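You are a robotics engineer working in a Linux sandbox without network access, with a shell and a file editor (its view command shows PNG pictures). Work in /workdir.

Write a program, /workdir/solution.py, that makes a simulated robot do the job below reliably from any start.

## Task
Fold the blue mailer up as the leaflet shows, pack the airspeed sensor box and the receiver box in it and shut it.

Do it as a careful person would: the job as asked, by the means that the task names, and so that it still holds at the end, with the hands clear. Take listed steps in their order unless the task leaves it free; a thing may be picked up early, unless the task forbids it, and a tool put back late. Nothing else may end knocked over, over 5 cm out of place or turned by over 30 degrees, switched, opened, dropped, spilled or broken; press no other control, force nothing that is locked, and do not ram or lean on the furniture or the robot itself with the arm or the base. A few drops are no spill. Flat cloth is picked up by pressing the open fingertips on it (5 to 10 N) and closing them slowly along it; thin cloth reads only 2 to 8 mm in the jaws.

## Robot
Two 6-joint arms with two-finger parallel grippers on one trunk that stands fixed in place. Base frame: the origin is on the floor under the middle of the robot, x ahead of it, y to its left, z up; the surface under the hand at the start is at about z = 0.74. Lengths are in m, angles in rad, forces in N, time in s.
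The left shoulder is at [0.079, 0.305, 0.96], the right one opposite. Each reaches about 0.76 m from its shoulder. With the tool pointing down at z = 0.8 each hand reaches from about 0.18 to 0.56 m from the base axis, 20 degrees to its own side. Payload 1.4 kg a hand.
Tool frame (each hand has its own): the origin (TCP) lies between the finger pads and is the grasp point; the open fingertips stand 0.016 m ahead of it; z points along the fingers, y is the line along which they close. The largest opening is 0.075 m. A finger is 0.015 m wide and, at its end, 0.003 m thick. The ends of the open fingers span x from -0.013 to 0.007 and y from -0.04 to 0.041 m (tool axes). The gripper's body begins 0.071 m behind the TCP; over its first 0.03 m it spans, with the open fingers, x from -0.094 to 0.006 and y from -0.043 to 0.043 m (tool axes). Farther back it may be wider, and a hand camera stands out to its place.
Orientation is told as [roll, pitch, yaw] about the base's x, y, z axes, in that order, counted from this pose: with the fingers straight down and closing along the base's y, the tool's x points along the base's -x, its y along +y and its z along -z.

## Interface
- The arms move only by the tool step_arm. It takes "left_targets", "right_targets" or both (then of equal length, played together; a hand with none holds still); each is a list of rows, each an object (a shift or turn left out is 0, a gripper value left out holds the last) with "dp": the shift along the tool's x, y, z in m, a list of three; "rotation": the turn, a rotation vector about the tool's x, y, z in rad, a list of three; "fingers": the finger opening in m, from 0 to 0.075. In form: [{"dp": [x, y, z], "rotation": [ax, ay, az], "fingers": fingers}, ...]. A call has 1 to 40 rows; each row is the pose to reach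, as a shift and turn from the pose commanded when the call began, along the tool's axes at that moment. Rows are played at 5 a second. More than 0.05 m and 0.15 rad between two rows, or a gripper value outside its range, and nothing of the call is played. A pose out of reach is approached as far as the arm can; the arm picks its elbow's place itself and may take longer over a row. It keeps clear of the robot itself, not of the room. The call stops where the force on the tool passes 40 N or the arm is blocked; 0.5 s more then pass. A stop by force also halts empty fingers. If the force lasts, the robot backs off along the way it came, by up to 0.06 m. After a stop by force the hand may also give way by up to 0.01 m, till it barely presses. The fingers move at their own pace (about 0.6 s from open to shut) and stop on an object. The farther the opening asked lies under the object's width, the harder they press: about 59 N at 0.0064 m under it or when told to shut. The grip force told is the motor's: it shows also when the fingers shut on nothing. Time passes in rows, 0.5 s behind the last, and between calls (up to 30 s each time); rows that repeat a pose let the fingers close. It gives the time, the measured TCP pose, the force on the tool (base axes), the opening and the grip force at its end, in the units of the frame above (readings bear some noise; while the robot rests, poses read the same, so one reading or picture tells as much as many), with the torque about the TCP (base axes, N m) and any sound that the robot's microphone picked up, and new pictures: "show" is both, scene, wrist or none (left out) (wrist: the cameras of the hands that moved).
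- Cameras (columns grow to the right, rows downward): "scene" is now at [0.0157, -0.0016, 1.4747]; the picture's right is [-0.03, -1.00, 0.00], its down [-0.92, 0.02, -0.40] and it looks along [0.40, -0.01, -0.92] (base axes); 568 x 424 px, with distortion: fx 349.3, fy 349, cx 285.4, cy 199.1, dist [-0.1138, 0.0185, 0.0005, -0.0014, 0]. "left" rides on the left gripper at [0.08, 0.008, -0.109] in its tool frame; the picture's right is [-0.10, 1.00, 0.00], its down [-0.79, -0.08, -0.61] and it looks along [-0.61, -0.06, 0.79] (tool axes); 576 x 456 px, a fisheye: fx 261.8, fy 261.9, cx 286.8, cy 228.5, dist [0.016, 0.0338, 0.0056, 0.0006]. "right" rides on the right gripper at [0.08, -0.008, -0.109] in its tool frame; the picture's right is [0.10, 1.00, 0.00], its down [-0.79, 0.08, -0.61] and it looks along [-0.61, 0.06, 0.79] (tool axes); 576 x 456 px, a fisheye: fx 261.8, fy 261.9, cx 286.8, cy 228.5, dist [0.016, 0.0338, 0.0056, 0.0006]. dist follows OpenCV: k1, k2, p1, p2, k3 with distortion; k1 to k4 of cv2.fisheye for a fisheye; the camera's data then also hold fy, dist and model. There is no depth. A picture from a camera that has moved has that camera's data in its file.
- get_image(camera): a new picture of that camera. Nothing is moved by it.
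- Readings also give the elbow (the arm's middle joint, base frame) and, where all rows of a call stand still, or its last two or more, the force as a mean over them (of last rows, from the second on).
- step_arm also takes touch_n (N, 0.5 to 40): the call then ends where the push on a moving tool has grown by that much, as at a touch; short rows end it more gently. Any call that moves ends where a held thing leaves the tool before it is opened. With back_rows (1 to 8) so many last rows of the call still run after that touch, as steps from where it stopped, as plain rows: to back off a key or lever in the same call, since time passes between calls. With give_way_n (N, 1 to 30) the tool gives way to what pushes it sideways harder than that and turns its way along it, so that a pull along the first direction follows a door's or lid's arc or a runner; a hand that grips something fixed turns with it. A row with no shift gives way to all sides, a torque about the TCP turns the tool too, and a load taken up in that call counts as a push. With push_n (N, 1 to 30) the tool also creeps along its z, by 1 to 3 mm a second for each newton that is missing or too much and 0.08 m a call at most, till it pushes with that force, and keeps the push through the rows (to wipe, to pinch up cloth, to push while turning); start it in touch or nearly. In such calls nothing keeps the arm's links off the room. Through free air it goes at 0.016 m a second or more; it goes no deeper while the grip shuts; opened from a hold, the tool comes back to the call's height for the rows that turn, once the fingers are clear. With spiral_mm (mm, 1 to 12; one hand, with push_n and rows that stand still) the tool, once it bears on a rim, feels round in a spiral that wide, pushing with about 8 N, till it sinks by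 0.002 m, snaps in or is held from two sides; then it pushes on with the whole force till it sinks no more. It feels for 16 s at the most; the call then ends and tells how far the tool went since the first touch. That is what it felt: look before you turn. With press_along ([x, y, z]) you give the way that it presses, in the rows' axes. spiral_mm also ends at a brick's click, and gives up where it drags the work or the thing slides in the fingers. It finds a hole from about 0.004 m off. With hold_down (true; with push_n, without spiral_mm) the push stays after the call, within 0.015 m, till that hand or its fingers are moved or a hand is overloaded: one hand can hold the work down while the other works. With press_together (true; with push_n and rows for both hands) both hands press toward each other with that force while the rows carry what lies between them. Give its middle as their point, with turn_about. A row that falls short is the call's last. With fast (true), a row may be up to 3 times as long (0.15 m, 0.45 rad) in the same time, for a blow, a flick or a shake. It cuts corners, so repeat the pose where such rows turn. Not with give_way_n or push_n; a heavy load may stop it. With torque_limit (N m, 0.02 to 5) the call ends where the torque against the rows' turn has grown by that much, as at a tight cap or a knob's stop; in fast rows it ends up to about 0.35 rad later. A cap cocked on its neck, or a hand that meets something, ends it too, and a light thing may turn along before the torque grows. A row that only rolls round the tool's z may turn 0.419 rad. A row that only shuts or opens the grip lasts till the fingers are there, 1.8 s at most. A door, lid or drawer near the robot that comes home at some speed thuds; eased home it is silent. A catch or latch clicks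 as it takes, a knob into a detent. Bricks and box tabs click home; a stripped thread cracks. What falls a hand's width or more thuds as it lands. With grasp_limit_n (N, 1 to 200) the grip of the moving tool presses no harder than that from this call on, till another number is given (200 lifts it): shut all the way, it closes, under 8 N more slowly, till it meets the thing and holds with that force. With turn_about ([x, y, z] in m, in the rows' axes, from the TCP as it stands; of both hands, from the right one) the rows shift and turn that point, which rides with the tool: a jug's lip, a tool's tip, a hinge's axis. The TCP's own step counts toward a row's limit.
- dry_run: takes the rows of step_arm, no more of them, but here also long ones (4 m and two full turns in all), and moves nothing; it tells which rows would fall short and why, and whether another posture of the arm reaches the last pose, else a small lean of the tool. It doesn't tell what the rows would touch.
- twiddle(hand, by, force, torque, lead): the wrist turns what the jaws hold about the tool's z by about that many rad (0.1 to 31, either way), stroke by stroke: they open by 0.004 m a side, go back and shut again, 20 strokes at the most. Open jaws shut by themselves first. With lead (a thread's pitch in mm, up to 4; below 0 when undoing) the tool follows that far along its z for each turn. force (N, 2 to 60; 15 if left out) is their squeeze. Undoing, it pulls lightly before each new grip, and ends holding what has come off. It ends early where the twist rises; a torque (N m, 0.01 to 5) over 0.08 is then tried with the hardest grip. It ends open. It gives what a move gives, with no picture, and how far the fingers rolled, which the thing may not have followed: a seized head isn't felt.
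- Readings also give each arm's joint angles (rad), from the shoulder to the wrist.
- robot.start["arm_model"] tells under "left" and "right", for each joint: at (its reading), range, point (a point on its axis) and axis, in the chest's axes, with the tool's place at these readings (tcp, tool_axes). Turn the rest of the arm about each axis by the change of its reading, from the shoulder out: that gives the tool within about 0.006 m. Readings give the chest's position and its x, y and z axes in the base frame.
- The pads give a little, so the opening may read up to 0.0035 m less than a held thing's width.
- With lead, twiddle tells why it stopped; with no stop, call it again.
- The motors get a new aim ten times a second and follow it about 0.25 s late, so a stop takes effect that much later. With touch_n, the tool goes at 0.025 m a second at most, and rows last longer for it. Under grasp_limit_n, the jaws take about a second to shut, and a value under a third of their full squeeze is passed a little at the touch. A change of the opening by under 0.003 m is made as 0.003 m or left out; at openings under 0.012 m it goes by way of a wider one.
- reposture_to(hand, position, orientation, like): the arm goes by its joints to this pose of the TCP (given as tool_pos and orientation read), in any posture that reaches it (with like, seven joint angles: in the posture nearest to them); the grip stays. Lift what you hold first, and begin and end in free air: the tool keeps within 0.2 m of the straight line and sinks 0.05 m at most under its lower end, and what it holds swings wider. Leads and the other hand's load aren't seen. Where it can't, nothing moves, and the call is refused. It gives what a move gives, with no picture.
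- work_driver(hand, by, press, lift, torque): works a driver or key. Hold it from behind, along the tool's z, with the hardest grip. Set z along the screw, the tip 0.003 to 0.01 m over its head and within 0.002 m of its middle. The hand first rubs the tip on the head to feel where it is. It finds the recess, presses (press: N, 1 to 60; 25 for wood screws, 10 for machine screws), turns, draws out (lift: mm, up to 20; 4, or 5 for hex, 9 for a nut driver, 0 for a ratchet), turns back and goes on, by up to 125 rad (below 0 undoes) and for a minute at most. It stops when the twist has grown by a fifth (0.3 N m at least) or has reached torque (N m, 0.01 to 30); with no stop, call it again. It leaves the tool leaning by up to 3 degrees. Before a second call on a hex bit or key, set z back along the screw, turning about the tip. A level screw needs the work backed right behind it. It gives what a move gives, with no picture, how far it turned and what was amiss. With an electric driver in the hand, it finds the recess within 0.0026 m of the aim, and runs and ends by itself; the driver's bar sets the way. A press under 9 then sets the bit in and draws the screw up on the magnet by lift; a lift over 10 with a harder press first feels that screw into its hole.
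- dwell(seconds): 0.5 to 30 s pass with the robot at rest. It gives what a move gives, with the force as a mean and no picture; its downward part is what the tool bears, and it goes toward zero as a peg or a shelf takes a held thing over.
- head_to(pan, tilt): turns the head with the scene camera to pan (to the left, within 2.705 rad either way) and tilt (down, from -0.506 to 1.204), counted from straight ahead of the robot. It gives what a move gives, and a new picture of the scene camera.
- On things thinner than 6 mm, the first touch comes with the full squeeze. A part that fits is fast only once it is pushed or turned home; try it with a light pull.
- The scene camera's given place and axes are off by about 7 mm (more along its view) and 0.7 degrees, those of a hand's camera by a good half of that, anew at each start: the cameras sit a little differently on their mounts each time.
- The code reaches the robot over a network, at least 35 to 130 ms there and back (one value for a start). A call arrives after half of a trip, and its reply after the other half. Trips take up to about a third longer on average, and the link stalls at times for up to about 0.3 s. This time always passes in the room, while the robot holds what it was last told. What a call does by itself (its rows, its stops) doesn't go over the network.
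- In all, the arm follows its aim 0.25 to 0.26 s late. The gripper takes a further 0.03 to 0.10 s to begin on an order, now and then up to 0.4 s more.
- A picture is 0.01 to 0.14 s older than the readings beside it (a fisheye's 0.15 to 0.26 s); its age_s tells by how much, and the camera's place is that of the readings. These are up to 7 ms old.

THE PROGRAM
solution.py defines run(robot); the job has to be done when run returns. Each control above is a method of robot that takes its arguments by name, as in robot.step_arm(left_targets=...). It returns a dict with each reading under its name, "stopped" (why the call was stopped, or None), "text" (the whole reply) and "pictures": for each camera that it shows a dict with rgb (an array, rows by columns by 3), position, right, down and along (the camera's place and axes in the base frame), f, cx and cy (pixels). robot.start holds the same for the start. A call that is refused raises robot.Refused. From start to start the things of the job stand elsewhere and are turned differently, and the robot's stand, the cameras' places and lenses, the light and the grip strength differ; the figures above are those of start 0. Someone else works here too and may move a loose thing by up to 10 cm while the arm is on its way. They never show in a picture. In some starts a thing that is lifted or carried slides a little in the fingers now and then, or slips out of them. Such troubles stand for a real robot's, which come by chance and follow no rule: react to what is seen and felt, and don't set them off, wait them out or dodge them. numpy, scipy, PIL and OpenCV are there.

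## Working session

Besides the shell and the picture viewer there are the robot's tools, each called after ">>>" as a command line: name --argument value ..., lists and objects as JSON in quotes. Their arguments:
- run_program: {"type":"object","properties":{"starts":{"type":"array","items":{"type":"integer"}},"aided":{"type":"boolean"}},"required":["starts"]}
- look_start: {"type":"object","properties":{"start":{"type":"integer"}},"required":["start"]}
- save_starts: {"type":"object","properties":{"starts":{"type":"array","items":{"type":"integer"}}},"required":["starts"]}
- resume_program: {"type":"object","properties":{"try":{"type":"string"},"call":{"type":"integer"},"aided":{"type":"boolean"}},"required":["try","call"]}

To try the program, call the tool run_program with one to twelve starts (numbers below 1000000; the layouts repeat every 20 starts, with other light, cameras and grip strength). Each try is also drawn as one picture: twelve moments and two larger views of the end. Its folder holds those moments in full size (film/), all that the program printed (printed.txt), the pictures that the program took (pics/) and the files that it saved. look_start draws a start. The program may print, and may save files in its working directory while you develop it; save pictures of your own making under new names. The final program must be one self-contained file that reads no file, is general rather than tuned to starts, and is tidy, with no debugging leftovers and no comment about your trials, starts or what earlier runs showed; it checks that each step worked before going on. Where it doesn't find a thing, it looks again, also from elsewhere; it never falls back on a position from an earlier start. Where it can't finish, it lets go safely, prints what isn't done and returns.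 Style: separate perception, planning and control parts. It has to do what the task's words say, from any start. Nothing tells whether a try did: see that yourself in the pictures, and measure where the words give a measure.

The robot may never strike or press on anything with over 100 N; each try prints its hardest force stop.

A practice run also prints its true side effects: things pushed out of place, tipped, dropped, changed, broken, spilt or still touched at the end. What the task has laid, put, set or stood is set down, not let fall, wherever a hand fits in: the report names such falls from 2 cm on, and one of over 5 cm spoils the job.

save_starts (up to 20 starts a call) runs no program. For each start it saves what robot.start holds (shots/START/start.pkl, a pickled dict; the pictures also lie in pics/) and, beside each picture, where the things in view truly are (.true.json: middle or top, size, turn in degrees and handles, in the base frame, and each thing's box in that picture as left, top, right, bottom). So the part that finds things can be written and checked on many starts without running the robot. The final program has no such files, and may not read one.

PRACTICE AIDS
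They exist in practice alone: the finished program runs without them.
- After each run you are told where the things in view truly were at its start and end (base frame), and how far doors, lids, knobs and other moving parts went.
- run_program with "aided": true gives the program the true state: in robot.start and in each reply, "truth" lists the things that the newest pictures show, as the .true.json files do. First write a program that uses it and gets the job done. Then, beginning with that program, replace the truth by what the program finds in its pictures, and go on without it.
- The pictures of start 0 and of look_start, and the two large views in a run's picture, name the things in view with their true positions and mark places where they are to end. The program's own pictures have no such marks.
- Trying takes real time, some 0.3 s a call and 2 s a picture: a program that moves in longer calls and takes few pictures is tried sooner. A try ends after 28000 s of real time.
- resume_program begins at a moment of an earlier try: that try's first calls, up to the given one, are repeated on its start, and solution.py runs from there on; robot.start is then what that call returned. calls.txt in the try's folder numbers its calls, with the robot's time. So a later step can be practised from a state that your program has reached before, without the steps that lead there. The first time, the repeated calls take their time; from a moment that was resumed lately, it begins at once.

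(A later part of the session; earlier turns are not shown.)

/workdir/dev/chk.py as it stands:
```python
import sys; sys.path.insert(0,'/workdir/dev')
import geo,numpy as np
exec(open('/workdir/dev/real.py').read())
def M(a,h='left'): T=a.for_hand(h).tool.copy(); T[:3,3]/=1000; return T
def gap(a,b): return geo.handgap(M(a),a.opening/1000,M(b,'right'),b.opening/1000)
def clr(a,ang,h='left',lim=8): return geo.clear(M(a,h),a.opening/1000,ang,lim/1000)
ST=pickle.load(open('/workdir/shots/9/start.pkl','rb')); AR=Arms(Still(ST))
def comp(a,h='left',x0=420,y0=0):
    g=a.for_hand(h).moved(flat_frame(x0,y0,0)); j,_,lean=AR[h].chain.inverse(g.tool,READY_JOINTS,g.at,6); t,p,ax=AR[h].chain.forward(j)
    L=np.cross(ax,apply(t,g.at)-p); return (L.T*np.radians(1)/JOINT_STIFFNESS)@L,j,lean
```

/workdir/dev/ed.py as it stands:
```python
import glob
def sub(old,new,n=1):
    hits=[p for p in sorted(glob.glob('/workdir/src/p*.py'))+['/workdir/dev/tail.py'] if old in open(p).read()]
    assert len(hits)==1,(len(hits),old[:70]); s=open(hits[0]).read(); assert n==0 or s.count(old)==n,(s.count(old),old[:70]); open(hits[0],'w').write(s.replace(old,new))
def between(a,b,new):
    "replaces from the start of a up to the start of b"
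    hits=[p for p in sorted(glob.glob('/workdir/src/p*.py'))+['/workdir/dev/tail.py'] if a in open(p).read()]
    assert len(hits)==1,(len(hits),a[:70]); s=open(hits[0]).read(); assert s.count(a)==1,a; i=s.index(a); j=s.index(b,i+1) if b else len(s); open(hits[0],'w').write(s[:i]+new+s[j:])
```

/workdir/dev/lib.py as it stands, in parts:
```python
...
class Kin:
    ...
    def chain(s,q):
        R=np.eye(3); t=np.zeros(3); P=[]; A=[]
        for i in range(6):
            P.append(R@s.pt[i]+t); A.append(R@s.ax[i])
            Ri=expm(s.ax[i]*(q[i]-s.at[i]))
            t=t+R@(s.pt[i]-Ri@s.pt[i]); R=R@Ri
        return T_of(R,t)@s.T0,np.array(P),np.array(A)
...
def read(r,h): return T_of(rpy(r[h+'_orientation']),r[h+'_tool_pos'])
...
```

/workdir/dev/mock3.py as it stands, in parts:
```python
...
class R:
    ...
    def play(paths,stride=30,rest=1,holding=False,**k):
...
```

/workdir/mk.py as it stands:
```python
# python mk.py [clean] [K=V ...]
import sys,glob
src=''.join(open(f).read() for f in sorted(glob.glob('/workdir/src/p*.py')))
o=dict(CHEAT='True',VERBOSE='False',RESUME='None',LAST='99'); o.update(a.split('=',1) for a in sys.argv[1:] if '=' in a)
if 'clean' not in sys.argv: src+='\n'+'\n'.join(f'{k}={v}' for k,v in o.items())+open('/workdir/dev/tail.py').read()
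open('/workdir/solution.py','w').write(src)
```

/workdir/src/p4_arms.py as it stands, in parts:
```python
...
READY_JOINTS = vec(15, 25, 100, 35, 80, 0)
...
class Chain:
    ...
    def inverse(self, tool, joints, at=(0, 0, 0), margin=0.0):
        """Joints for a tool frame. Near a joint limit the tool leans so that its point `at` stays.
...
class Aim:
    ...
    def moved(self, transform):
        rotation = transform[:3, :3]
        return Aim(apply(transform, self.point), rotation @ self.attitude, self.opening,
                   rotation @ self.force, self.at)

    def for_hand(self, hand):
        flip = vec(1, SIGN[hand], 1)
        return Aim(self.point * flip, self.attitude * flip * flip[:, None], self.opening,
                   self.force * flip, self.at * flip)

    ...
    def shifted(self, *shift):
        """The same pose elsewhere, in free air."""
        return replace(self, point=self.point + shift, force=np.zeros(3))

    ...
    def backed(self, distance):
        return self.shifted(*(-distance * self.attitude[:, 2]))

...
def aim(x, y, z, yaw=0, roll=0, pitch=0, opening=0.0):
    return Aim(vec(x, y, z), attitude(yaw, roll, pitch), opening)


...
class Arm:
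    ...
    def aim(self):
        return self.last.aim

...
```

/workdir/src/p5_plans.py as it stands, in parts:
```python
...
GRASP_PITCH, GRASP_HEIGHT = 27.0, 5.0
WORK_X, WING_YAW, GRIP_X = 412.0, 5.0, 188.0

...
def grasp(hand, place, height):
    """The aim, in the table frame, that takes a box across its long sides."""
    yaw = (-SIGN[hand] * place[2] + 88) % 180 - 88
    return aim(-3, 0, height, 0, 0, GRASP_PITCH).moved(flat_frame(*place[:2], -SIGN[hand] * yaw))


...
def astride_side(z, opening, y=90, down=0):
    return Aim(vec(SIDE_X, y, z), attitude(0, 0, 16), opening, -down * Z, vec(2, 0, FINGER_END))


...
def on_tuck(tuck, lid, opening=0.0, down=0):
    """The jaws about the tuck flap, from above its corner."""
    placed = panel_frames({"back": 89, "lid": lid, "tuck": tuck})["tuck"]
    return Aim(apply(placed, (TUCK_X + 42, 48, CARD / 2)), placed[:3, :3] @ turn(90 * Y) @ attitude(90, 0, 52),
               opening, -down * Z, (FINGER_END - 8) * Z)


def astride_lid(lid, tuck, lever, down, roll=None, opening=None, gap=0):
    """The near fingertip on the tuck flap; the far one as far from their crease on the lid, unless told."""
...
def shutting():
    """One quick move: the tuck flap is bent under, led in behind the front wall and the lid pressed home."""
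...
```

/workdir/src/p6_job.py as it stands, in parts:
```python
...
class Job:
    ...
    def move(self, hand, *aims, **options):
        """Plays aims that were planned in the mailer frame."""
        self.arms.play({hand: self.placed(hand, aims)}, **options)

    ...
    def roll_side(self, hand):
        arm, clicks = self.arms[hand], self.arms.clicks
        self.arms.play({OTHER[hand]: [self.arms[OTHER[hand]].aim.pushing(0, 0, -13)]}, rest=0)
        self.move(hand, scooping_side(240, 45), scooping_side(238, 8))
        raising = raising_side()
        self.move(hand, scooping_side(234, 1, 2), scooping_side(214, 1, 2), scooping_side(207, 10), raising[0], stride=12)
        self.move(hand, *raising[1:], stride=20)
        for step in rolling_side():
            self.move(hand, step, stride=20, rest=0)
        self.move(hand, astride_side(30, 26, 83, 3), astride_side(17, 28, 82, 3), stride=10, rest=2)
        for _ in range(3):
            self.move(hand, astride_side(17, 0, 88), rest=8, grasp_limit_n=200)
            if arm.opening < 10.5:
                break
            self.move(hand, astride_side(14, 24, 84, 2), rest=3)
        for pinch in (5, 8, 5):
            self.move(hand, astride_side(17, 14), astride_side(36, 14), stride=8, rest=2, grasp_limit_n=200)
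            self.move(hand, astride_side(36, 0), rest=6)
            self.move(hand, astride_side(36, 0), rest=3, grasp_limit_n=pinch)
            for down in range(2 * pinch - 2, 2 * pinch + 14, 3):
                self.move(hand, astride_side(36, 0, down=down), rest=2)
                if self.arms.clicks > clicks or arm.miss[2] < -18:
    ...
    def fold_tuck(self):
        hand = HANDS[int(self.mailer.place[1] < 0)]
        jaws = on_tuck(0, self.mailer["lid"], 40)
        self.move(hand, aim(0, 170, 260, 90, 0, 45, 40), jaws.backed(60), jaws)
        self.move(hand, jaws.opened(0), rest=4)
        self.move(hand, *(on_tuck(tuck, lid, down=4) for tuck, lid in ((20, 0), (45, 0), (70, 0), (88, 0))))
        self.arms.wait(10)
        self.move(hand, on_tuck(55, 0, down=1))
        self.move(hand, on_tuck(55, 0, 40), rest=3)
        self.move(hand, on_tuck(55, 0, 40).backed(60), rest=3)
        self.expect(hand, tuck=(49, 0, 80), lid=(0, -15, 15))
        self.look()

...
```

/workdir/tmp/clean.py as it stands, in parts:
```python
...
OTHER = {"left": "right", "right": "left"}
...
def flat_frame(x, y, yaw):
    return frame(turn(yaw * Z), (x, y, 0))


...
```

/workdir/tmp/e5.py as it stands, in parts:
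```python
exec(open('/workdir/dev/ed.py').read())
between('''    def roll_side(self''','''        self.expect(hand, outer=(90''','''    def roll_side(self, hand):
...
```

```bash
cd /workdir; python dev/tr.py 086_start8 212 230; python dev/tr.py 086_start11 219 236 | tail -9;  python dev/tr.py 086_start5 224 247; python dev/tr.py 086_start14 220 233 | tail -8; python dev/tr.py 086_start14 295 309; python dev/tr.py 086_start5 309 317
```

```text
-- pry_side right
212 t516 l[411 55 28] m[1 1 3] w0 |  tilt1 
213 t520 l[411 55 5] m[-5 4 -2] f[0 0 -22] w0 |   
214 t523 r[392 -222 30] m[-1 1 1] w50 |   
216 t526 r[388 -211 0] m[0 6 1] f[0 10 -4] w51 g4 |   
217 t530 r[387 -227 81] m[1 -1 2] w50 |   rI=6 rP=5 rO=3
-- roll_side right
220 t531 l[411 55 5] m[-2 1 0] f[0 0 -13] w0 |   
221 t534 r[397 -225 8] m[-0 0 1] w0 |   
222 t536 r[399 -177 53] m[-2 0 -1] f[0 0 1] w0 |   rI=12 rP=12 rO=20
223 t539 r[382 -68 109] m[-3 1 -2] f[0 1 -0] w70 |   rO=88
224 t540 r[383 -45 93] m[-3 -3 -5] f[0 1 -1] w60 |   rP=37 rI=20 rO=90
225 t542 r[383 -39 75] m[-1 2 2] f[0 1 -1] w54 |   rP=62 rI=19
226 t543 r[383 -41 58] m[-1 4 2] f[0 1 -2] w46 |   rP=86
227 t544 r[383 -48 44] m[-0 3 4] f[0 1 -2] w34 g2 |   rP=99 rI=29
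228 t545 r[383 -56 36] m[-0 3 6] f[0 1 -2] F[1 1 -4] w26 |   rFE=94 rI=48
229 t548 r[382 -68 17] m[2 4 -1] f[0 0 -3] w28 |   rFE=92 rI=61 rBE=91
227 t545 r[417 -323 8] m[0 -2 -0] w0 |   
228 t547 r[417 -275 53] m[-2 1 -1] f[-0 0 1] w0 |   rI=13 rP=14 rO=18
229 t549 r[397 -166 109] m[0 -1 -1] f[-0 1 -0] w70 |   rO=86
230 t550 r[397 -144 93] m[-0 -3 -2] f[-0 1 -1] w60 |   rP=34 rI=21 rO=90
231 t552 r[397 -138 75] m[1 1 2] f[-0 1 -1] w54 |   rP=61 rI=20
232 t553 r[397 -140 58] m[0 3 3] f[-0 1 -2] w46 |   rP=85
233 t554 r[397 -147 44] m[1 3 5] f[-0 1 -2] F[0 1 -4] w36 |   rP=99 rFE=95 rI=27
234 t556 r[397 -155 36] m[1 3 5] f[-0 1 -2] F[1 1 -4] w26 |   rFE=94 rI=48
235 t558 r[397 -167 17] m[2 2 -0] f[0 0 -3] w26 g10 |   rFE=91 rI=62 rO=90 rBE=91
-- pry_side right
224 t539 l[424 56 5] m[-7 3 -2] f[0 0 -22] w0 |   
225 t542 r[420 -222 30] m[-1 -2 1] w50 |   
227 t544 r[420 -210 0] m[-1 6 1] f[-0 10 -4] w51 g4 |   
228 t549 r[420 -226 81] m[-1 -1 -2] w50 |   rI=7 rP=5 rO=3
-- roll_side right
231 t550 l[424 56 5] m[-3 1 1] f[0 0 -13] w0 |   
232 t553 r[429 -222 8] m[-1 -1 1] w0 |   
233 t556 r[427 -175 53] m[-1 -1 -1] f[-0 0 1] w0 |   rI=14 rP=12 rO=19
234 t558 r[404 -67 109] m[0 -1 -1] f[-0 1 -0] w70 |   rO=86
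235 t559 r[403 -44 93] m[-0 -3 -3] f[-0 1 -1] w60 |   rP=35 rI=22 rO=90
236 t561 r[403 -38 75] m[1 2 3] f[-0 1 -1] w54 |   rP=59
237 t562 r[403 -40 58] m[0 2 3] f[-0 1 -2] w46 |   rP=83 rI=20
238 t563 r[404 -47 44] m[1 3 6] f[-0 1 -2] F[1 1 -4] w35 |   rP=99 rFE=96 rI=25
239 t564 r[404 -55 36] m[1 3 6] f[-0 1 -2] F[0 1 -4] w26 g2 |   rFE=94 rI=47
240 t567 r[404 -67 17] m[2 3 -0] f[0 0 -3] w28 g2 |   rFE=92 rI=62 rBE=92
241 t570 r[404 -73 17] m[3 0 1] w8 g55 | (422 16 1.9)  rFE=90 rI=111 rP=69 rBE=90
242 t572 r[404 -75 36] m[-0 1 -1] w14 |   rI=107
243 t574 r[404 -75 36] m[0 0 -1] w8 g55 |   rI=110 F=87
244 t575 r[404 -75 36] m[-0 0 -1] w9 g9 |   
245 t577 r[404 -75 36] m[-1 -0 -2] f[0 0 -8] w9 g6 |   rI=109 rP=71
246 t578 r[404 -75 36] m[-1 -0 -3] f[0 0 -11] w9 g7 |   rI=100 rP=80 F=89
247 t580 r[404 -75 33] m[0 -0 1] w9 g7 |   
226 t558 r[400 -65 17] m[3 3 3] f[0 0 -3] w27 |   rFE=92 rI=60 rBE=92
227 t561 r[400 -71 17] m[4 1 4] w8 g54 | (421 17 1.8)  rFE=90 rI=108 rP=72 rBE=90
228 t562 r[400 -73 36] m[1 0 -0] w14 |   rP=79 rI=101
229 t565 r[400 -73 36] m[1 1 0] w9 g54 |   
230 t566 r[400 -73 36] m[1 1 0] w10 g9 |   
231 t568 r[400 -73 36] m[0 0 -1] f[0 0 -8] w10 g9 |   
232 t569 r[400 -73 36] m[-0 0 -2] f[0 0 -11] w10 g9 |   rP=80 F=89 B=89
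233 t571 r[400 -73 34] m[1 0 1] w10 g9 |   
-- fold_tuck
295 t727 l[483 66 216] m[-1 1 1] w40 |   F=91
296 t729 l[483 66 216] m[-1 1 1] w2 g54 |   F=89
297 t733 l[437 65 176] m[-3 -4 6] f[0 0 -4] w2 g54 | (434 15 -0.5) tilt2 T=73 L=9
299 t745 l[445 65 199] m[-2 -2 1] f[0 0 -1] w2 g55 | (433 13 1.0)  T=48 L=5 B=91
300 t747 l[445 65 199] m[-0 -1 2] w40 |   T=42 L=1
301 t749 l[414 111 220] m[-1 -0 -2] w40 |   
-- shut
304 t752 l[459 25 217] m[-0 0 -2] w60 |   
305 t759 l[425 24 66] m[-0 -1 12] f[0 0 -6] F[1 -1 -9] w40 | (440 14 1.0)  L=82 T=97
306 t761 l[426 24 126] m[3 -0 2] w40 |   
307 t764 l[359 178 140] m[0 0 -0] w75 |   
-- fold_tuck
309 t729 l[484 66 216] m[-0 -1 1] w40 |   
310 t730 l[484 66 216] m[-0 -0 -1] w2 g55 |   
311 t734 l[437 64 176] m[-4 -6 7] f[0 0 -4] w2 g55 | (434 16 -1.6) tilt2 T=73 L=9
313 t747 l[445 65 199] m[1 -1 1] f[0 0 -1] w2 g56 | (432 15 0.5)  T=50 L=4
314 t748 l[445 65 199] m[1 0 0] w40 |   T=42 L=1
315 t750 l[414 111 220] m[1 -0 0] w40 |   
```

```bash
cd /workdir; cat > tmp/c3.py <<'EOF'
exec(open('/workdir/dev/chk.py').read())
def worst(aims,h,x0,y0,yaw=0):
    out=[];j=READY_JOINTS
    for a in aims:
        g=a.for_hand(h).moved(flat_frame(x0,y0,yaw)); j,m,l=AR[h].chain.inverse(g.tool,j,g.at,6); out.append((m,l,j))
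    return out
start = astride_lid(2, 42, 50, 0, 0, 60, gap=8)
sh=[aim(-40, 90, 270, 90, -20, 35, 60), start.shifted(0, 0, 40), start]+shutting()
jaws=on_tuck(0,0,40); tk=[aim(0, 170, 260, 90, 0, 45, 40), jaws.backed(60), jaws]+[on_tuck(t,0) for t in (20,45,70,88)]
for nm,P in (('shut',sh),('tuck',tk)):
  for x0 in (400,415,430,445):
    for y0 in (0,20,70,-20):
        w=worst(P,'left',x0,y0); print(nm,x0,y0,' '.join(f'{l:.0f}'+('!' if m>5 else '') for m,l,j in w),w[2][2].round())
print(AR['left'].chain.low,AR['left'].chain.high)
EOF
python tmp/c3.py
```

```text
shut 400 0 0 0 0 0 0 0 0 0 0 0 0 0 0 0 0 0 0 [ 30.  40.  54.  69.  63. -55.]
shut 400 20 0 0 0 0 0 0 0 0 0 0 0 0 0 0 0 0 0 [ 28.  37.  58.  68.  62. -58.]
shut 400 70 0 0 0 0 0 0 0 0 0 0 0 0 0 0 0 0 0 [ 22.  32.  66.  69.  61. -64.]
shut 400 -20 0 1 0 0 0 0 0 0 0 0 0 0 0 0 0 0 0 [ 32.  43.  48.  70.  63. -53.]
shut 415 0 0 2 0 0 0 0 0 0 0 0 0 0 0 0 0 0 0 [ 29.  45.  45.  73.  63. -56.]
shut 415 20 0 1 0 0 0 0 0 0 0 0 0 0 0 0 0 0 0 [ 27.  42.  50.  72.  62. -59.]
shut 415 70 0 0 0 0 0 0 0 0 0 0 0 0 0 0 0 0 0 [ 22.  36.  59.  71.  60. -65.]
shut 415 -20 0 3 0 0 0 0 0 0 0 0 0 0 0 0 0 0 0 [ 32.  49.  38.  75.  63. -54.]
shut 430 0 0 4 0 0 0 0 0 0 0 0 0 0 0 0 0 0 0 [ 29.  52.  33.  79.  62. -57.]
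shut 430 20 0 3 0 0 0 0 0 0 0 0 0 0 0 0 0 0 0 [ 26.  47.  41.  76.  62. -60.]
shut 430 70 0 2 0 0 0 0 0 0 0 0 0 0 0 0 0 0 0 [ 21.  41.  51.  75.  60. -66.]
shut 430 -20 0 5 0 0 0 0 0 0 0 0 0 0 0 0 0 0 0 [ 31.  57.  23.  82.  63. -55.]
shut 445 0 0 6 2 0 0 0 0 0 0 0 0 0 0 0 0 0 0 [ 28.  57.  23.  82.  62. -58.]
shut 445 20 0 5 1 0 0 0 0 0 0 0 0 0 0 0 0 0 0 [ 26.  54.  28.  82.  61. -60.]
shut 445 70 0 4 0 0 0 0 0 0 0 0 0 0 0 0 0 0 0 [ 20.  47.  42.  80.  60. -67.]
shut 445 -20 0 12 7 0 0 0 1 0 0 0 0 0 0 0 0 0 0 [ 29.  59.  20.  82.  60. -61.]
tuck 400 0 0 0 0 0 0 0 6 [ 19.  29.  80.  48.  42. -60.]
tuck 400 20 0 0 0 0 0 0 7 [ 17.  28.  81.  51.  41. -64.]
tuck 400 70 3 0 0 0 0 0 7 [ 10.  28.  81.  59.  39. -74.]
tuck 400 -20 0 0 0 0 0 0 6 [ 22.  30.  79.  46.  43. -57.]
tuck 415 0 0 0 0 0 0 0 6 [ 19.  33.  75.  51.  41. -61.]
tuck 415 20 0 0 0 0 0 0 6 [ 16.  32.  76.  54.  41. -64.]
tuck 415 70 4 0 0 0 0 0 7 [ 10.  31.  76.  62.  39. -74.]
tuck 415 -20 0 0 0 0 0 0 5 [ 21.  34.  73.  49.  42. -58.]
tuck 430 0 0 0 0 0 0 0 5 [ 18.  36.  69.  54.  41. -62.]
tuck 430 20 0 0 0 0 0 0 5 [ 16.  36.  69.  57.  40. -65.]
tuck 430 70 4 0 0 0 0 0 6 [  9.  35.  70.  64.  39. -75.]
tuck 430 -20 0 0 0 0 0 0 4 [ 21.  37.  67.  52.  42. -58.]
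tuck 445 0 0 0 0 0 0 0 4 [ 18.  41.  62.  57.  41. -63.]
tuck 445 20 0 0 0 0 0 0 4 [ 15.  40.  63.  60.  40. -66.]
tuck 445 70 5 1 0 0 0 0 5 [  9.  39.  63.  67.  39. -75.]
tuck 445 -20 0 0 0 0 0 0 3 [ 20.  42.  60.  56.  42. -59.]
[-148.  -88.    2.  -88.    2. -118.] [173. 118. 175.  88. 178. 118.]
```

```bash
cd /workdir; cat > tmp/e6.py <<'EOF'
exec(open('/workdir/dev/ed.py').read())
sub('''        self.move(hand, astride_side(30, 26, 83, 3), astride_side(17, 28, 82, 3), stride=10, rest=2)
        for _ in range(3):
            self.move(hand, astride_side(17, 0, 88), rest=8, grasp_limit_n=200)
''','''        self.move(hand, astride_side(30, 26, 83, 3), astride_side(17, 28, 82, 3), stride=10, rest=2)
        self.arms.play({OTHER[hand]: [self.arms[OTHER[hand]].aim.shifted(0, 0, 7)]})
        for pinch in (30, 200, 200):
            self.move(hand, astride_side(17, 0, 88), rest=9, grasp_limit_n=pinch)
''')
sub("aim(-3, 0, height, 0, 0, GRASP_PITCH)","aim(-9, 0, height, 0, 0, GRASP_PITCH)")
sub("((20, 0), (45, 0), (70, 0), (88, 0))","((20, 2), (45, 5), (65, 8), (82, 9))")
sub("self.move(hand, on_tuck(55, 0, down=1))","self.move(hand, on_tuck(50, 4, down=1))")
sub("on_tuck(55, 0, 40)","on_tuck(50, 4, 40)",2)
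sub('''50, 0, 0, 60, gap=8)
        self.move(hand, aim(-40, 90, 270, 90, -20, 35, 60), start.shifted(0, 0, 40), start)''','''50, 0, -8, 60, gap=8)
        self.move(hand, aim(-50, 90, 245, 90, -20, 35, 60), start.shifted(-10, 10, 20), start)''')
sub("WORK_X, WING_YAW, GRIP_X = 412.0","WORK_X, WING_YAW, GRIP_X = 409.0")
EOF
python tmp/e6.py; python dev/mock3.py -100,10,70 425; python mk.py
```

```text
-100.0 13 fold_wing ['left'] {'gap': (12, 'fin+', 'body')} 
-100.0 14 fold_wing ['right'] {'gap': (12, 'body', 'tip+')} 
-100.0 17 fold_tuck [] {'lean': (9, 'r')} 
time 730
10.0 13 fold_wing ['left'] {'gap': (12, 'fin+', 'body')} 
10.0 14 fold_wing ['right'] {'gap': (12, 'body', 'tip+')} 
10.0 17 fold_tuck [] {'lean': (9, 'l')} 
time 730
70.0 5 fold_back_wall [] {'lean': (7, 'l')} 
70.0 13 fold_wing ['left'] {'gap': (12, 'fin+', 'body')} 
70.0 14 fold_wing ['right'] {'gap': (12, 'body', 'tip+')} 
70.0 17 fold_tuck [] {'lean': (9, 'l')} 
time 730
```

>>> run_program --starts '[8,11,15,17]' --aided true

```text
start 8: the program ran to its end; ended at 744 s after 317 calls; force stops 0; side effects: none; picture: runs/087_start8/film.png
truly, at the start (base frame, m): blue mailer middle [0.273, 0.013, 0.741], turned -97.0 degrees; airspeed sensor box middle [0.512, 0.215, 0.749], turned 42.0 degrees; blue mailer inside top [0.277, 0.013, 0.743], turned -97.0 degrees; receiver box middle [0.42, -0.215, 0.749], turned 17.0 degrees; carbon tube middle [0.317, 0.512, 0.759], turned 0.0 degrees; spruce stringer middle [0.317, 0.472, 0.758], turned 0.0 degrees; leading edge strip middle [0.317, 0.425, 0.765], turned 0.0 degrees; strip holder middle [0.317, 0.43, 0.75], turned -90.0 degrees; trailing edge strip middle [0.317, 0.362, 0.76], turned 0.0 degrees; battery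 pack middle [0.307, -0.415, 0.75], turned -86.0 degrees; clamp bar middle [0.287, -0.565, 0.746], turned -90.0 degrees; autopilot middle [0.412, -0.415, 0.748], turned -180.0 degrees; satellite antenna middle [0.502, -0.415, 0.773], turned -90.0 degrees; antenna holder middle [0.502, -0.415, 0.75], turned -90.0 degrees; blue mailer right inner wall middle [0.249, -0.179, 0.741], turned to 0.0 degrees (shut 90.0, open 0.0); peg strip middle [0.287, -0.715, 0.749], turned -90.0 degrees
truly, at the end (base frame, m): blue mailer left wall top middle [0.424, 0.09, 0.805], turned to 80.0 degrees (shut 90.0, open 0.0); blue mailer right wall top middle [0.427, -0.09, 0.805], turned to 80.3 degrees (shut 90.0, open 0.0); blue mailer left outer wall middle [0.424, 0.093, 0.773], turned to 89.6 degrees (shut 90.0, open 0.0); blue mailer left inner wall middle [0.424, 0.086, 0.775], turned to 99.3 degrees (shut 90.0, open 0.0); blue mailer right lid wing middle [0.428, -0.08, 0.779], turned to 95.5 degrees (shut 90.0, open 0.0); blue mailer right inner wall middle [0.427, -0.087, 0.775], turned to 99.0 degrees (shut 90.0, open 0.0); blue mailer right outer wall middle [0.427, -0.094, 0.773], turned to 89.6 degrees (shut 90.0, open 0.0); blue mailer lid middle [0.426, 0.0, 0.802], turned to 91.2 degrees (shut 90.0, open 0.0); blue mailer front wall middle [0.369, -0.001, 0.773], turned to 89.2 degrees (shut 90.0, open 0.0); blue mailer tuck flap middle [0.372, -0.001, 0.772], turned to 88.3 degrees (shut 90.0, open 0.0); trailing edge strip middle [0.317, 0.362, 0.76], turned 0.0 degrees; blue mailer back wall middle [0.482, 0.001, 0.773], turned to 91.2 degrees (shut 90.0, open 0.0); leading edge strip middle [0.317, 0.425, 0.765], turned 0.0 degrees; strip holder middle [0.317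, 0.43, 0.75], turned -90.0 degrees; mailer leaflet middle [0.683, 0.001, 0.873], turned -89.0 degrees; spruce stringer middle [0.317, 0.472, 0.758], turned 0.0 degrees
truly, parts that move: blue mailer right inner wall turns from 90 (shut) to 0 (open) degrees: 0 at the start, 0 to 106.6 on the way, 99 at the end; blue mailer right back ear turns from 90 (shut) to 0 (open) degrees: 0 at the start, -13.4 to 158.6 on the way, 89.5 at the end; blue mailer left wall top turns from 90 (shut) to 0 (open) degrees: 0 at the start, 0 to 91.3 on the way, 80 at the end; blue mailer right wall top turns from 90 (shut) to 0 (open) degrees: 0 at the start, -0.1 to 98.9 on the way, 80.3 at the end; blue mailer left inner wall turns from 90 (shut) to 0 (open) degrees: 0 at the start, 0 to 112.8 on the way, 99.3 at the end; blue mailer left outer wall turns from 90 (shut) to 0 (open) degrees: -0 at the start, -0 to 91 on the way, 89.6 at the end; blue mailer right outer wall turns from 90 (shut) to 0 (open) degrees: -0 at the start, -8.8 to 90.5 on the way, 89.6 at the end; blue mailer left back ear turns from 90 (shut) to 0 (open) degrees: 0 at the start, -13.4 to 157.4 on the way, 89.5 at the end
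0 survey @0 t0
   [274.3  12.3  -7. ] [268.   0.   5.] [array([516., 215.,  43.]), array([ 421.5, -215.5,   17.8])]
1 arrange @33 t37
2 pry_wing @57 t85
  look 67 [266.5  10.7   2.9] lW=12 
3 raise_back_wall @68 t104
4 tilt_floor @81 t128
  look 84 [423.6  -1.3  -1.7] lW=12 F=2 L=11 B=57 
  look 94 [416.6  -4.1  -0.8] L=8 B=54 
5 fold_back_wall @94 t150
  look 113 [408.5  -1.6   1. ] lW=0 B=82 
6 fold_front_wall @113 t209
  look 136 [409.4  -1.6   1.3] B=82 F=84 
7 fold_ears right @136 t272
  look 138 [412.1  -1.    1.4]   PLACE-ERR[-4.4 -2.8 -0.1]
  look 157 [409.   -1.5   1.3] rFE=98 rBE=95 B=75 F=77  ERR rFE=-5 F=-7
8 fold_ears left @157 t361
  look 178 [408.6  -0.2   1.7] B=84 F=84 lBE=94 lFE=95 
9 pry_side left @178 t455
  look 184 [408.4  -0.4   1.3] lI=14 lP=1 
10 roll_side left @184 t465
  !! 202 ['heard: click, click']
  look 210 [410.5  -0.3   0.4] lP=80 lO=90 lI=99 lBE=90 F=88 B=87 
11 pry_side right @210 t509
  look 212 [411.1   1.5   0.9]   PLACE-ERR[-3.9 -2.6 -0.2]
  look 220 [411.2   1.6   1. ] rI=14 rP=2  PLACE-ERR[-5.4 -0.1  0.2]
12 roll_side right @220 t527
  !! 236 ['heard: click, click']
  look 244 [410.3   0.1   1.3] rP=80 rFE=90 rO=90 rI=99 rBE=90 F=89 B=88  ERR rP=-7
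13 fold_wing left @244 t567
  look 258 [409.1  -1.1   1.3] lW=91 L=-2 
14 fold_wing right @258 t608
  look 272 [408.3   0.4   1.3] rW=96 L=-2 
15 pack white @272 t650
16 pack yellow @285 t675
17 fold_tuck @302 t704
  look 311 [414.1   0.3   2.3] T=38 L=1 
18 shut @311 t729
  look 317 [426.8  -1.    0.6] lW=91 L=91 T=88

start 11: the program ran to its end; ended at 89 s after 57 calls; force stops 0; side effects: none; picture: runs/087_start11/film.png
truly, at the start (base frame, m): blue mailer middle [0.281, -0.11, 0.741], turned -106.0 degrees; airspeed sensor box middle [0.466, 0.136, 0.749], turned -101.0 degrees; blue mailer inside top [0.285, -0.112, 0.743], turned -106.0 degrees; receiver box middle [0.516, -0.346, 0.749], turned -24.0 degrees; carbon tube middle [0.317, 0.412, 0.759], turned 0.0 degrees; spruce stringer middle [0.317, 0.372, 0.758], turned 0.0 degrees; leading edge strip middle [0.317, 0.325, 0.765], turned 0.0 degrees; blue mailer right lid wing middle [0.42, -0.26, 0.741], turned to 0.0 degrees (shut 90.0, open 0.0); blue mailer right back ear middle [0.333, -0.245, 0.741], turned to 0.0 degrees (shut 90.0, open 0.0); strip holder middle [0.317, 0.33, 0.75], turned -90.0 degrees; blue mailer right wall top middle [0.237, -0.264, 0.741], turned to 0.0 degrees (shut 90.0, open 0.0); blue mailer right inner wall middle [0.227, -0.297, 0.741], turned to 0.0 degrees (shut 90.0, open 0.0); trailing edge strip middle [0.317, 0.262, 0.76], turned 0.0 degrees; blue mailer right outer wall middle [0.247, -0.23, 0.741], turned to -0.0 degrees (shut 90.0, open 0.0); blue mailer lid middle [0.449, -0.159, 0.741], turned to -0.0 degrees (shut 90.0, open 0.0); blue mailer back wall middle [0.366, -0.135, 0.741], turned to -0.0 degrees (shut 90.0, open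 0.0)
truly, at the end (base frame, m): blue mailer middle [0.27, -0.085, 0.742], turned -84.0 degrees; airspeed sensor box middle [0.504, 0.186, 0.749], turned -178.0 degrees; blue mailer inside top [0.274, -0.084, 0.743], turned -84.0 degrees; receiver box middle [0.461, -0.342, 0.749], turned -23.0 degrees; blue mailer left wall top middle [0.254, 0.074, 0.742], turned to -0.0 degrees (shut 90.0, open 0.0); blue mailer left inner wall middle [0.251, 0.108, 0.742], turned to 0.0 degrees (shut 90.0, open 0.0); blue mailer left outer wall middle [0.258, 0.04, 0.742], turned to 0.0 degrees (shut 90.0, open 0.0); blue mailer left back ear middle [0.345, 0.038, 0.742], turned to 0.0 degrees (shut 90.0, open 0.0); antenna holder middle [0.502, -0.515, 0.75], turned -90.0 degrees; satellite antenna middle [0.502, -0.515, 0.773], turned -90.0 degrees; blue mailer right lid wing middle [0.454, -0.173, 0.742], turned to 0.1 degrees (shut 90.0, open 0.0); autopilot middle [0.412, -0.515, 0.748], turned -180.0 degrees; blue mailer left lid wing middle [0.434, 0.037, 0.742], turned to 0.1 degrees (shut 90.0, open 0.0); trailing edge strip middle [0.317, 0.262, 0.76], turned 0.0 degrees; blue mailer back wall middle [0.358, -0.076, 0.741], turned to -0.0 degrees (shut 90.0, open 0.0); blue mailer lid middle [0.443, -0.068, 0.742], turned to 0.0 degrees (shut 90.0, open 0.0)
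truly, parts that move: blue mailer right lid wing turns from 90 (shut) to 0 (open) degrees: 0 at the start, 0 to 0.1 on the way, 0.1 at the end; blue mailer right back ear turns from 90 (shut) to 0 (open) degrees: 0 at the start, 0 to 0.1 on the way, 0.1 at the end; blue mailer right wall top turns from 90 (shut) to 0 (open) degrees: 0 at the start, 0 to 0 on the way, -0 at the end; blue mailer right inner wall turns from 90 (shut) to 0 (open) degrees: 0 at the start, 0 to 0 on the way, 0 at the end; blue mailer right outer wall turns from 90 (shut) to 0 (open) degrees: -0 at the start, -0 to -0 on the way, 0 at the end; blue mailer lid turns from 90 (shut) to 0 (open) degrees: -0 at the start, -0 to -0 on the way, 0 at the end; blue mailer back wall turns from 90 (shut) to 0 (open) degrees: -0 at the start, -0 to -0 on the way, -0 at the end; blue mailer left inner wall turns from 90 (shut) to 0 (open) degrees: 0 at the start, 0 to 0 on the way, 0 at the end
0 survey @0 t0
   [ 281.  -110.5  -16.2] [268. -84.   5.] [array([466. , 134.5,  80. ]), array([ 516.5, -348. ,  155.5])]
1 arrange @33 t37
FAILED 57 Trouble('the receiver box is not in the jaws')

start 15: the program ran to its end; ended at 774 s after 318 calls; force stops 0; side effects: none; picture: runs/087_start15/film.png
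truly, at the start (base frame, m): blue mailer middle [0.323, -0.009, 0.741], turned -109.0 degrees; airspeed sensor box middle [0.541, 0.203, 0.749], turned -103.0 degrees; blue mailer inside top [0.327, -0.01, 0.743], turned -109.0 degrees; receiver box middle [0.473, -0.257, 0.749], turned -79.0 degrees; leading edge strip middle [0.367, 0.475, 0.765], turned 0.0 degrees; spruce stringer middle [0.367, 0.522, 0.758], turned 0.0 degrees; carbon tube middle [0.367, 0.562, 0.759], turned 0.0 degrees; strip holder middle [0.367, 0.48, 0.75], turned -90.0 degrees; blue mailer right back ear middle [0.367, -0.145, 0.741], turned to 0.0 degrees (shut 90.0, open 0.0); trailing edge strip middle [0.367, 0.412, 0.76], turned 0.0 degrees; blue mailer right inner wall middle [0.26, -0.192, 0.741], turned to 0.0 degrees (shut 90.0, open 0.0); blue mailer right wall top middle [0.271, -0.16, 0.741], turned to 0.0 degrees (shut 90.0, open 0.0); blue mailer right outer wall middle [0.282, -0.127, 0.741], turned to -0.0 degrees (shut 90.0, open 0.0); blue mailer right lid wing middle [0.454, -0.165, 0.741], turned to 0.0 degrees (shut 90.0, open 0.0); battery pack middle [0.357, -0.365, 0.75], turned -86.0 degrees; blue mailer right front ear middle [0.204, -0.089, 0.741], turned to -0.0 degrees (shut 90.0, open 0.0)
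truly, at the end (base frame, m): blue mailer left wall top middle [0.421, 0.109, 0.805], turned to 80.0 degrees (shut 90.0, open 0.0); blue mailer right wall top middle [0.425, -0.071, 0.805], turned to 80.9 degrees (shut 90.0, open 0.0); blue mailer left outer wall middle [0.421, 0.112, 0.773], turned to 89.6 degrees (shut 90.0, open 0.0); blue mailer right outer wall middle [0.425, -0.075, 0.773], turned to 89.6 degrees (shut 90.0, open 0.0); blue mailer left inner wall middle [0.421, 0.105, 0.775], turned to 99.2 degrees (shut 90.0, open 0.0); blue mailer right inner wall middle [0.425, -0.068, 0.775], turned to 98.4 degrees (shut 90.0, open 0.0); blue mailer lid middle [0.423, 0.019, 0.802], turned to 91.3 degrees (shut 90.0, open 0.0); blue mailer front wall middle [0.366, 0.017, 0.773], turned to 89.3 degrees (shut 90.0, open 0.0); battery pack middle [0.357, -0.365, 0.75], turned -86.0 degrees; trailing edge strip middle [0.367, 0.412, 0.76], turned 0.0 degrees; autopilot middle [0.462, -0.365, 0.748], turned -180.0 degrees; satellite antenna middle [0.552, -0.365, 0.773], turned -90.0 degrees; leading edge strip middle [0.367, 0.475, 0.765], turned 0.0 degrees; antenna holder middle [0.552, -0.365, 0.75], turned -90.0 degrees; strip holder middle [0.367, 0.48, 0.75], turned -90.0 degrees; clamp bar middle [0.337, -0.515, 0.746], turned -90.0 degrees
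truly, parts that move: blue mailer right back ear turns from 90 (shut) to 0 (open) degrees: 0 at the start, -14.4 to 159.3 on the way, 89.5 at the end; blue mailer right inner wall turns from 90 (shut) to 0 (open) degrees: 0 at the start, 0 to 106.5 on the way, 98.4 at the end; blue mailer right wall top turns from 90 (shut) to 0 (open) degrees: 0 at the start, -0.2 to 98.9 on the way, 80.9 at the end; blue mailer right outer wall turns from 90 (shut) to 0 (open) degrees: -0 at the start, -7.5 to 90.6 on the way, 89.6 at the end; blue mailer right lid wing turns from 90 (shut) to 0 (open) degrees: 0 at the start, 0 to 158.4 on the way, 94.8 at the end; blue mailer right front ear turns from 90 (shut) to 0 (open) degrees: -0 at the start, -17.6 to 161.4 on the way, 89.5 at the end; blue mailer left wall top turns from 90 (shut) to 0 (open) degrees: 0 at the start, 0 to 93.8 on the way, 80 at the end; blue mailer left inner wall turns from 90 (shut) to 0 (open) degrees: 0 at the start, 0 to 111.2 on the way, 99.2 at the end
0 survey @0 t0
   [323.8  -7.7 -18.9] [268.  18.   5.] [array([543. , 204. ,  75.5]), array([ 475., -256.,  103.])]
1 arrange @33 t39
2 pry_wing @62 t105
  look 72 [269.1  21.2   5.9] lW=11 
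3 raise_back_wall @73 t124
4 tilt_floor @86 t149
  look 89 [423.6  17.6  -1.1] lW=12 F=2 L=10 B=58 
  look 99 [420.1  14.8   0.2] L=8 B=52 
5 fold_back_wall @99 t171
  look 118 [415.   16.9   2. ] lW=2 B=84 
6 fold_front_wall @118 t231
  look 120 [416.5  17.    2.1]   PLACE-ERR[ 3.5 -3.1 -0.7]
  look 141 [416.1  16.9   2.2] B=82 F=85  ERR rFE=6 lFE=7
7 fold_ears right @141 t295
  look 143 [417.5  17.    2.1]   PLACE-ERR[-3.  -3.4  0. ]
  look 162 [414.2  17.3   2.1] rFE=97 rBE=96 B=73 F=78 
8 fold_ears left @162 t386
  look 164 [417.5  16.9   2.2]   PLACE-ERR[-4.2  2.5 -0.2]
  look 183 [414.7  16.5   2.2] B=84 F=86 lFE=98 lBE=93 
9 pry_side left @183 t480
  look 189 [414.8  16.8   1.7] lI=15 lP=1 
10 roll_side left @189 t491
  !! 207 ['heard: click, click']
  look 215 [416.4  18.9   1. ] lP=80 lO=90 lI=99 lBE=90 F=88 B=87  ERR lP=-9 lBE=-9
11 pry_side right @215 t537
  look 217 [416.9  19.5   1.3]   PLACE-ERR[-3.5 -3.5 -0. ]
  look 225 [412.8  20.4   1.7] rI=9 rP=5 
12 roll_side right @225 t555
  !! 239 ['heard: click, click']
  look 249 [414.9  19.8   2.3] rP=81 rFE=90 rO=90 rI=98 rBE=90 F=89 B=89  ERR rP=-7 rBE=-8
13 fold_wing left @249 t597
  look 263 [412.9  18.8   2.3] lW=92 
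14 fold_wing right @263 t640
  look 277 [412.4  20.3   2.3] rW=95 
15 pack white @277 t682
16 pack yellow @290 t708
17 fold_tuck @303 t734
  look 312 [419.5  16.3   1.5] T=38 L=1  ERR T=-6
18 shut @312 t759
  look 318 [423.4  19.3   1.5] lW=92 L=91 T=88  ERR L=-9

start 17: the program ran to its end; ended at 756 s after 315 calls; force stops 0; side effects: spares lid is still touched; spares flap is still touched; picture: runs/087_start17/film.png
truly, at the start (base frame, m): blue mailer middle [0.272, -0.145, 0.741], turned -92.0 degrees; airspeed sensor box middle [0.479, 0.151, 0.749], turned 46.0 degrees; blue mailer inside top [0.276, -0.145, 0.743], turned -92.0 degrees; receiver box middle [0.523, -0.323, 0.749], turned 115.0 degrees; carbon tube middle [0.367, 0.412, 0.759], turned 0.0 degrees; spruce stringer middle [0.367, 0.372, 0.758], turned 0.0 degrees; leading edge strip middle [0.367, 0.325, 0.765], turned 0.0 degrees; strip holder middle [0.367, 0.33, 0.75], turned -90.0 degrees; trailing edge strip middle [0.367, 0.262, 0.76], turned 0.0 degrees; blue mailer right inner wall middle [0.267, -0.339, 0.741], turned to 0.0 degrees (shut 90.0, open 0.0); blue mailer right wall top middle [0.268, -0.305, 0.741], turned to 0.0 degrees (shut 90.0, open 0.0); blue mailer right back ear middle [0.355, -0.263, 0.741], turned to 0.0 degrees (shut 90.0, open 0.0); blue mailer right outer wall middle [0.269, -0.27, 0.741], turned to -0.0 degrees (shut 90.0, open 0.0); blue mailer right lid wing middle [0.444, -0.255, 0.741], turned to 0.0 degrees (shut 90.0, open 0.0); battery pack middle [0.357, -0.515, 0.75], turned -86.0 degrees; blue mailer right front ear middle [0.182, -0.258, 0.741], turned to -0.0 degrees (shut 90.0, open 0.0)
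truly, at the end (base frame, m): blue mailer middle [0.336, -0.192, 0.745], turned -113.0 degrees; airspeed sensor box middle [0.349, -0.164, 0.756], turned -23.0 degrees; blue mailer inside top [0.34, -0.194, 0.746], turned -113.0 degrees; receiver box middle [0.327, -0.223, 0.755], turned 155.0 degrees; blue mailer right lid wing middle [0.341, -0.299, 0.861], turned to 53.6 degrees (shut 90.0, open 0.0); blue mailer tuck flap middle [0.375, -0.209, 0.922], turned to 77.3 degrees (shut 90.0, open 0.0); blue mailer lid middle [0.396, -0.218, 0.859], turned to -1.0 degrees (shut 90.0, open 0.0); blue mailer right wall top middle [0.304, -0.277, 0.807], turned to 94.8 degrees (shut 90.0, open 0.0); blue mailer right inner wall middle [0.304, -0.273, 0.776], turned to 84.8 degrees (shut 90.0, open 0.0); blue mailer right outer wall middle [0.301, -0.279, 0.776], turned to 89.6 degrees (shut 90.0, open 0.0); blue mailer back wall middle [0.39, -0.215, 0.773], turned to 89.5 degrees (shut 90.0, open 0.0); blue mailer left lid wing middle [0.406, -0.134, 0.861], turned to 92.2 degrees (shut 90.0, open 0.0); blue mailer front wall middle [0.286, -0.171, 0.779], turned to 89.6 degrees (shut 90.0, open 0.0); blue mailer left wall top middle [0.375, -0.111, 0.808], turned to 79.9 degrees (shut 90.0, open 0.0); blue mailer left inner wall middle [0.372, -0.114, 0.778], turned to 99.4 degrees (shut 90.0, open 0.0); blue mailer left back ear middle [0.402, -0.123, 0.773], turned to 89.5 degrees (shut 90.0, open 0.0)
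truly, parts that move: blue mailer right inner wall turns from 90 (shut) to 0 (open) degrees: 0 at the start, 0 to 106.3 on the way, 84.8 at the end; blue mailer right wall top turns from 90 (shut) to 0 (open) degrees: 0 at the start, -0.2 to 98.9 on the way, 94.8 at the end; blue mailer right back ear turns from 90 (shut) to 0 (open) degrees: 0 at the start, -14.3 to 160 on the way, 89.5 at the end; blue mailer right outer wall turns from 90 (shut) to 0 (open) degrees: -0 at the start, -8.5 to 90.6 on the way, 89.6 at the end; blue mailer right lid wing turns from 90 (shut) to 0 (open) degrees: 0 at the start, 0 to 112.6 on the way, 53.6 at the end; blue mailer right front ear turns from 90 (shut) to 0 (open) degrees: -0 at the start, -19.9 to 162.1 on the way, 89.5 at the end; blue mailer back wall turns from 90 (shut) to 0 (open) degrees: -0 at the start, -0 to 91.2 on the way, 89.5 at the end; blue mailer left inner wall turns from 90 (shut) to 0 (open) degrees: 0 at the start, 0 to 113.3 on the way, 99.4 at the end
0 survey @0 t0
   [ 271.7 -143.6   -1.6] [268. -88.   5.] [array([481., 152.,  47.]), array([ 524., -322.,  116.])]
1 arrange @33 t38
2 pry_wing @57 t92
  look 67 [269.1 -93.1   5.9] lW=12 
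3 raise_back_wall @68 t111
4 tilt_floor @81 t135
  look 84 [419.3 -89.   -0.8] lW=12 F=2 L=12 B=57 
  look 94 [412.4 -91.1  -1.6] L=9 B=52  PLACE-ERR[-4.3 -3.  -0.1]
5 fold_back_wall @94 t157
  look 96 [412.2 -91.1  -1.4]   PLACE-ERR[-2.9 -3.4 -0.2]
  look 113 [402.8 -88.9   0.3] lW=-0 B=84 
6 fold_front_wall @113 t216
  look 136 [405.6 -89.6   1. ] B=82 F=85  ERR rFE=8 lFE=8
7 fold_ears right @136 t280
  look 138 [408.5 -90.2   1.1]   PLACE-ERR[-4.4 -0.9  0. ]
  look 157 [404.5 -89.5   1. ] rFE=97 rBE=96 B=74 F=78  ERR rFE=-10
8 fold_ears left @157 t370
  look 178 [408.9 -90.2   1.4] B=84 F=84 lFE=95 lBE=92  PLACE-ERR[-4.6 -0.5 -0.4]
9 pry_side left @178 t464
  look 184 [409.1 -90.    1.2] lI=13 lP=-0  PLACE-ERR[-4.5  0.5 -0.6] ERR lI=-5
10 roll_side left @184 t474
  !! 202 ['heard: click, click']
  look 210 [405.1 -91.    0.4] lP=80 lO=90 lI=99 lBE=90 F=88 B=88 
11 pry_side right @210 t520
  look 220 [406.9 -90.    0.7] rI=15 rP=-0  PLACE-ERR[-5.8  0.3  0.7] ERR rI=-5
12 roll_side right @220 t538
  !! 237 ['heard: click, click']
  look 245 [408.5 -91.2   1.6] rP=80 rFE=90 rO=90 rI=99 rBE=90 F=89 B=89  ERR rP=-8
13 fold_wing left @245 t580
  look 259 [407.2 -92.2   1.6] lW=92 L=-2 
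14 fold_wing right @259 t622
  look 273 [407.  -90.6   1.8] rW=53 L=-8  ERR rW=39
15 pack white @273 t664
16 pack yellow @286 t689
17 fold_tuck @299 t714
  look 308 [417.7 -87.7   1. ] T=41 L=2  ERR T=-8
18 shut @308 t740
  !! 310 ['stopped in row 15 (right hand): the held thing left the tool; the commanded pose is now the measured one']
  look 315 [ 336.1 -190.7  -23.5] rW=54 T=77 L=-1  PLACE-ERR[33.2 21.2 58.1] ERR rW=36 T=10 L=85 rP=-14 rI=14
```

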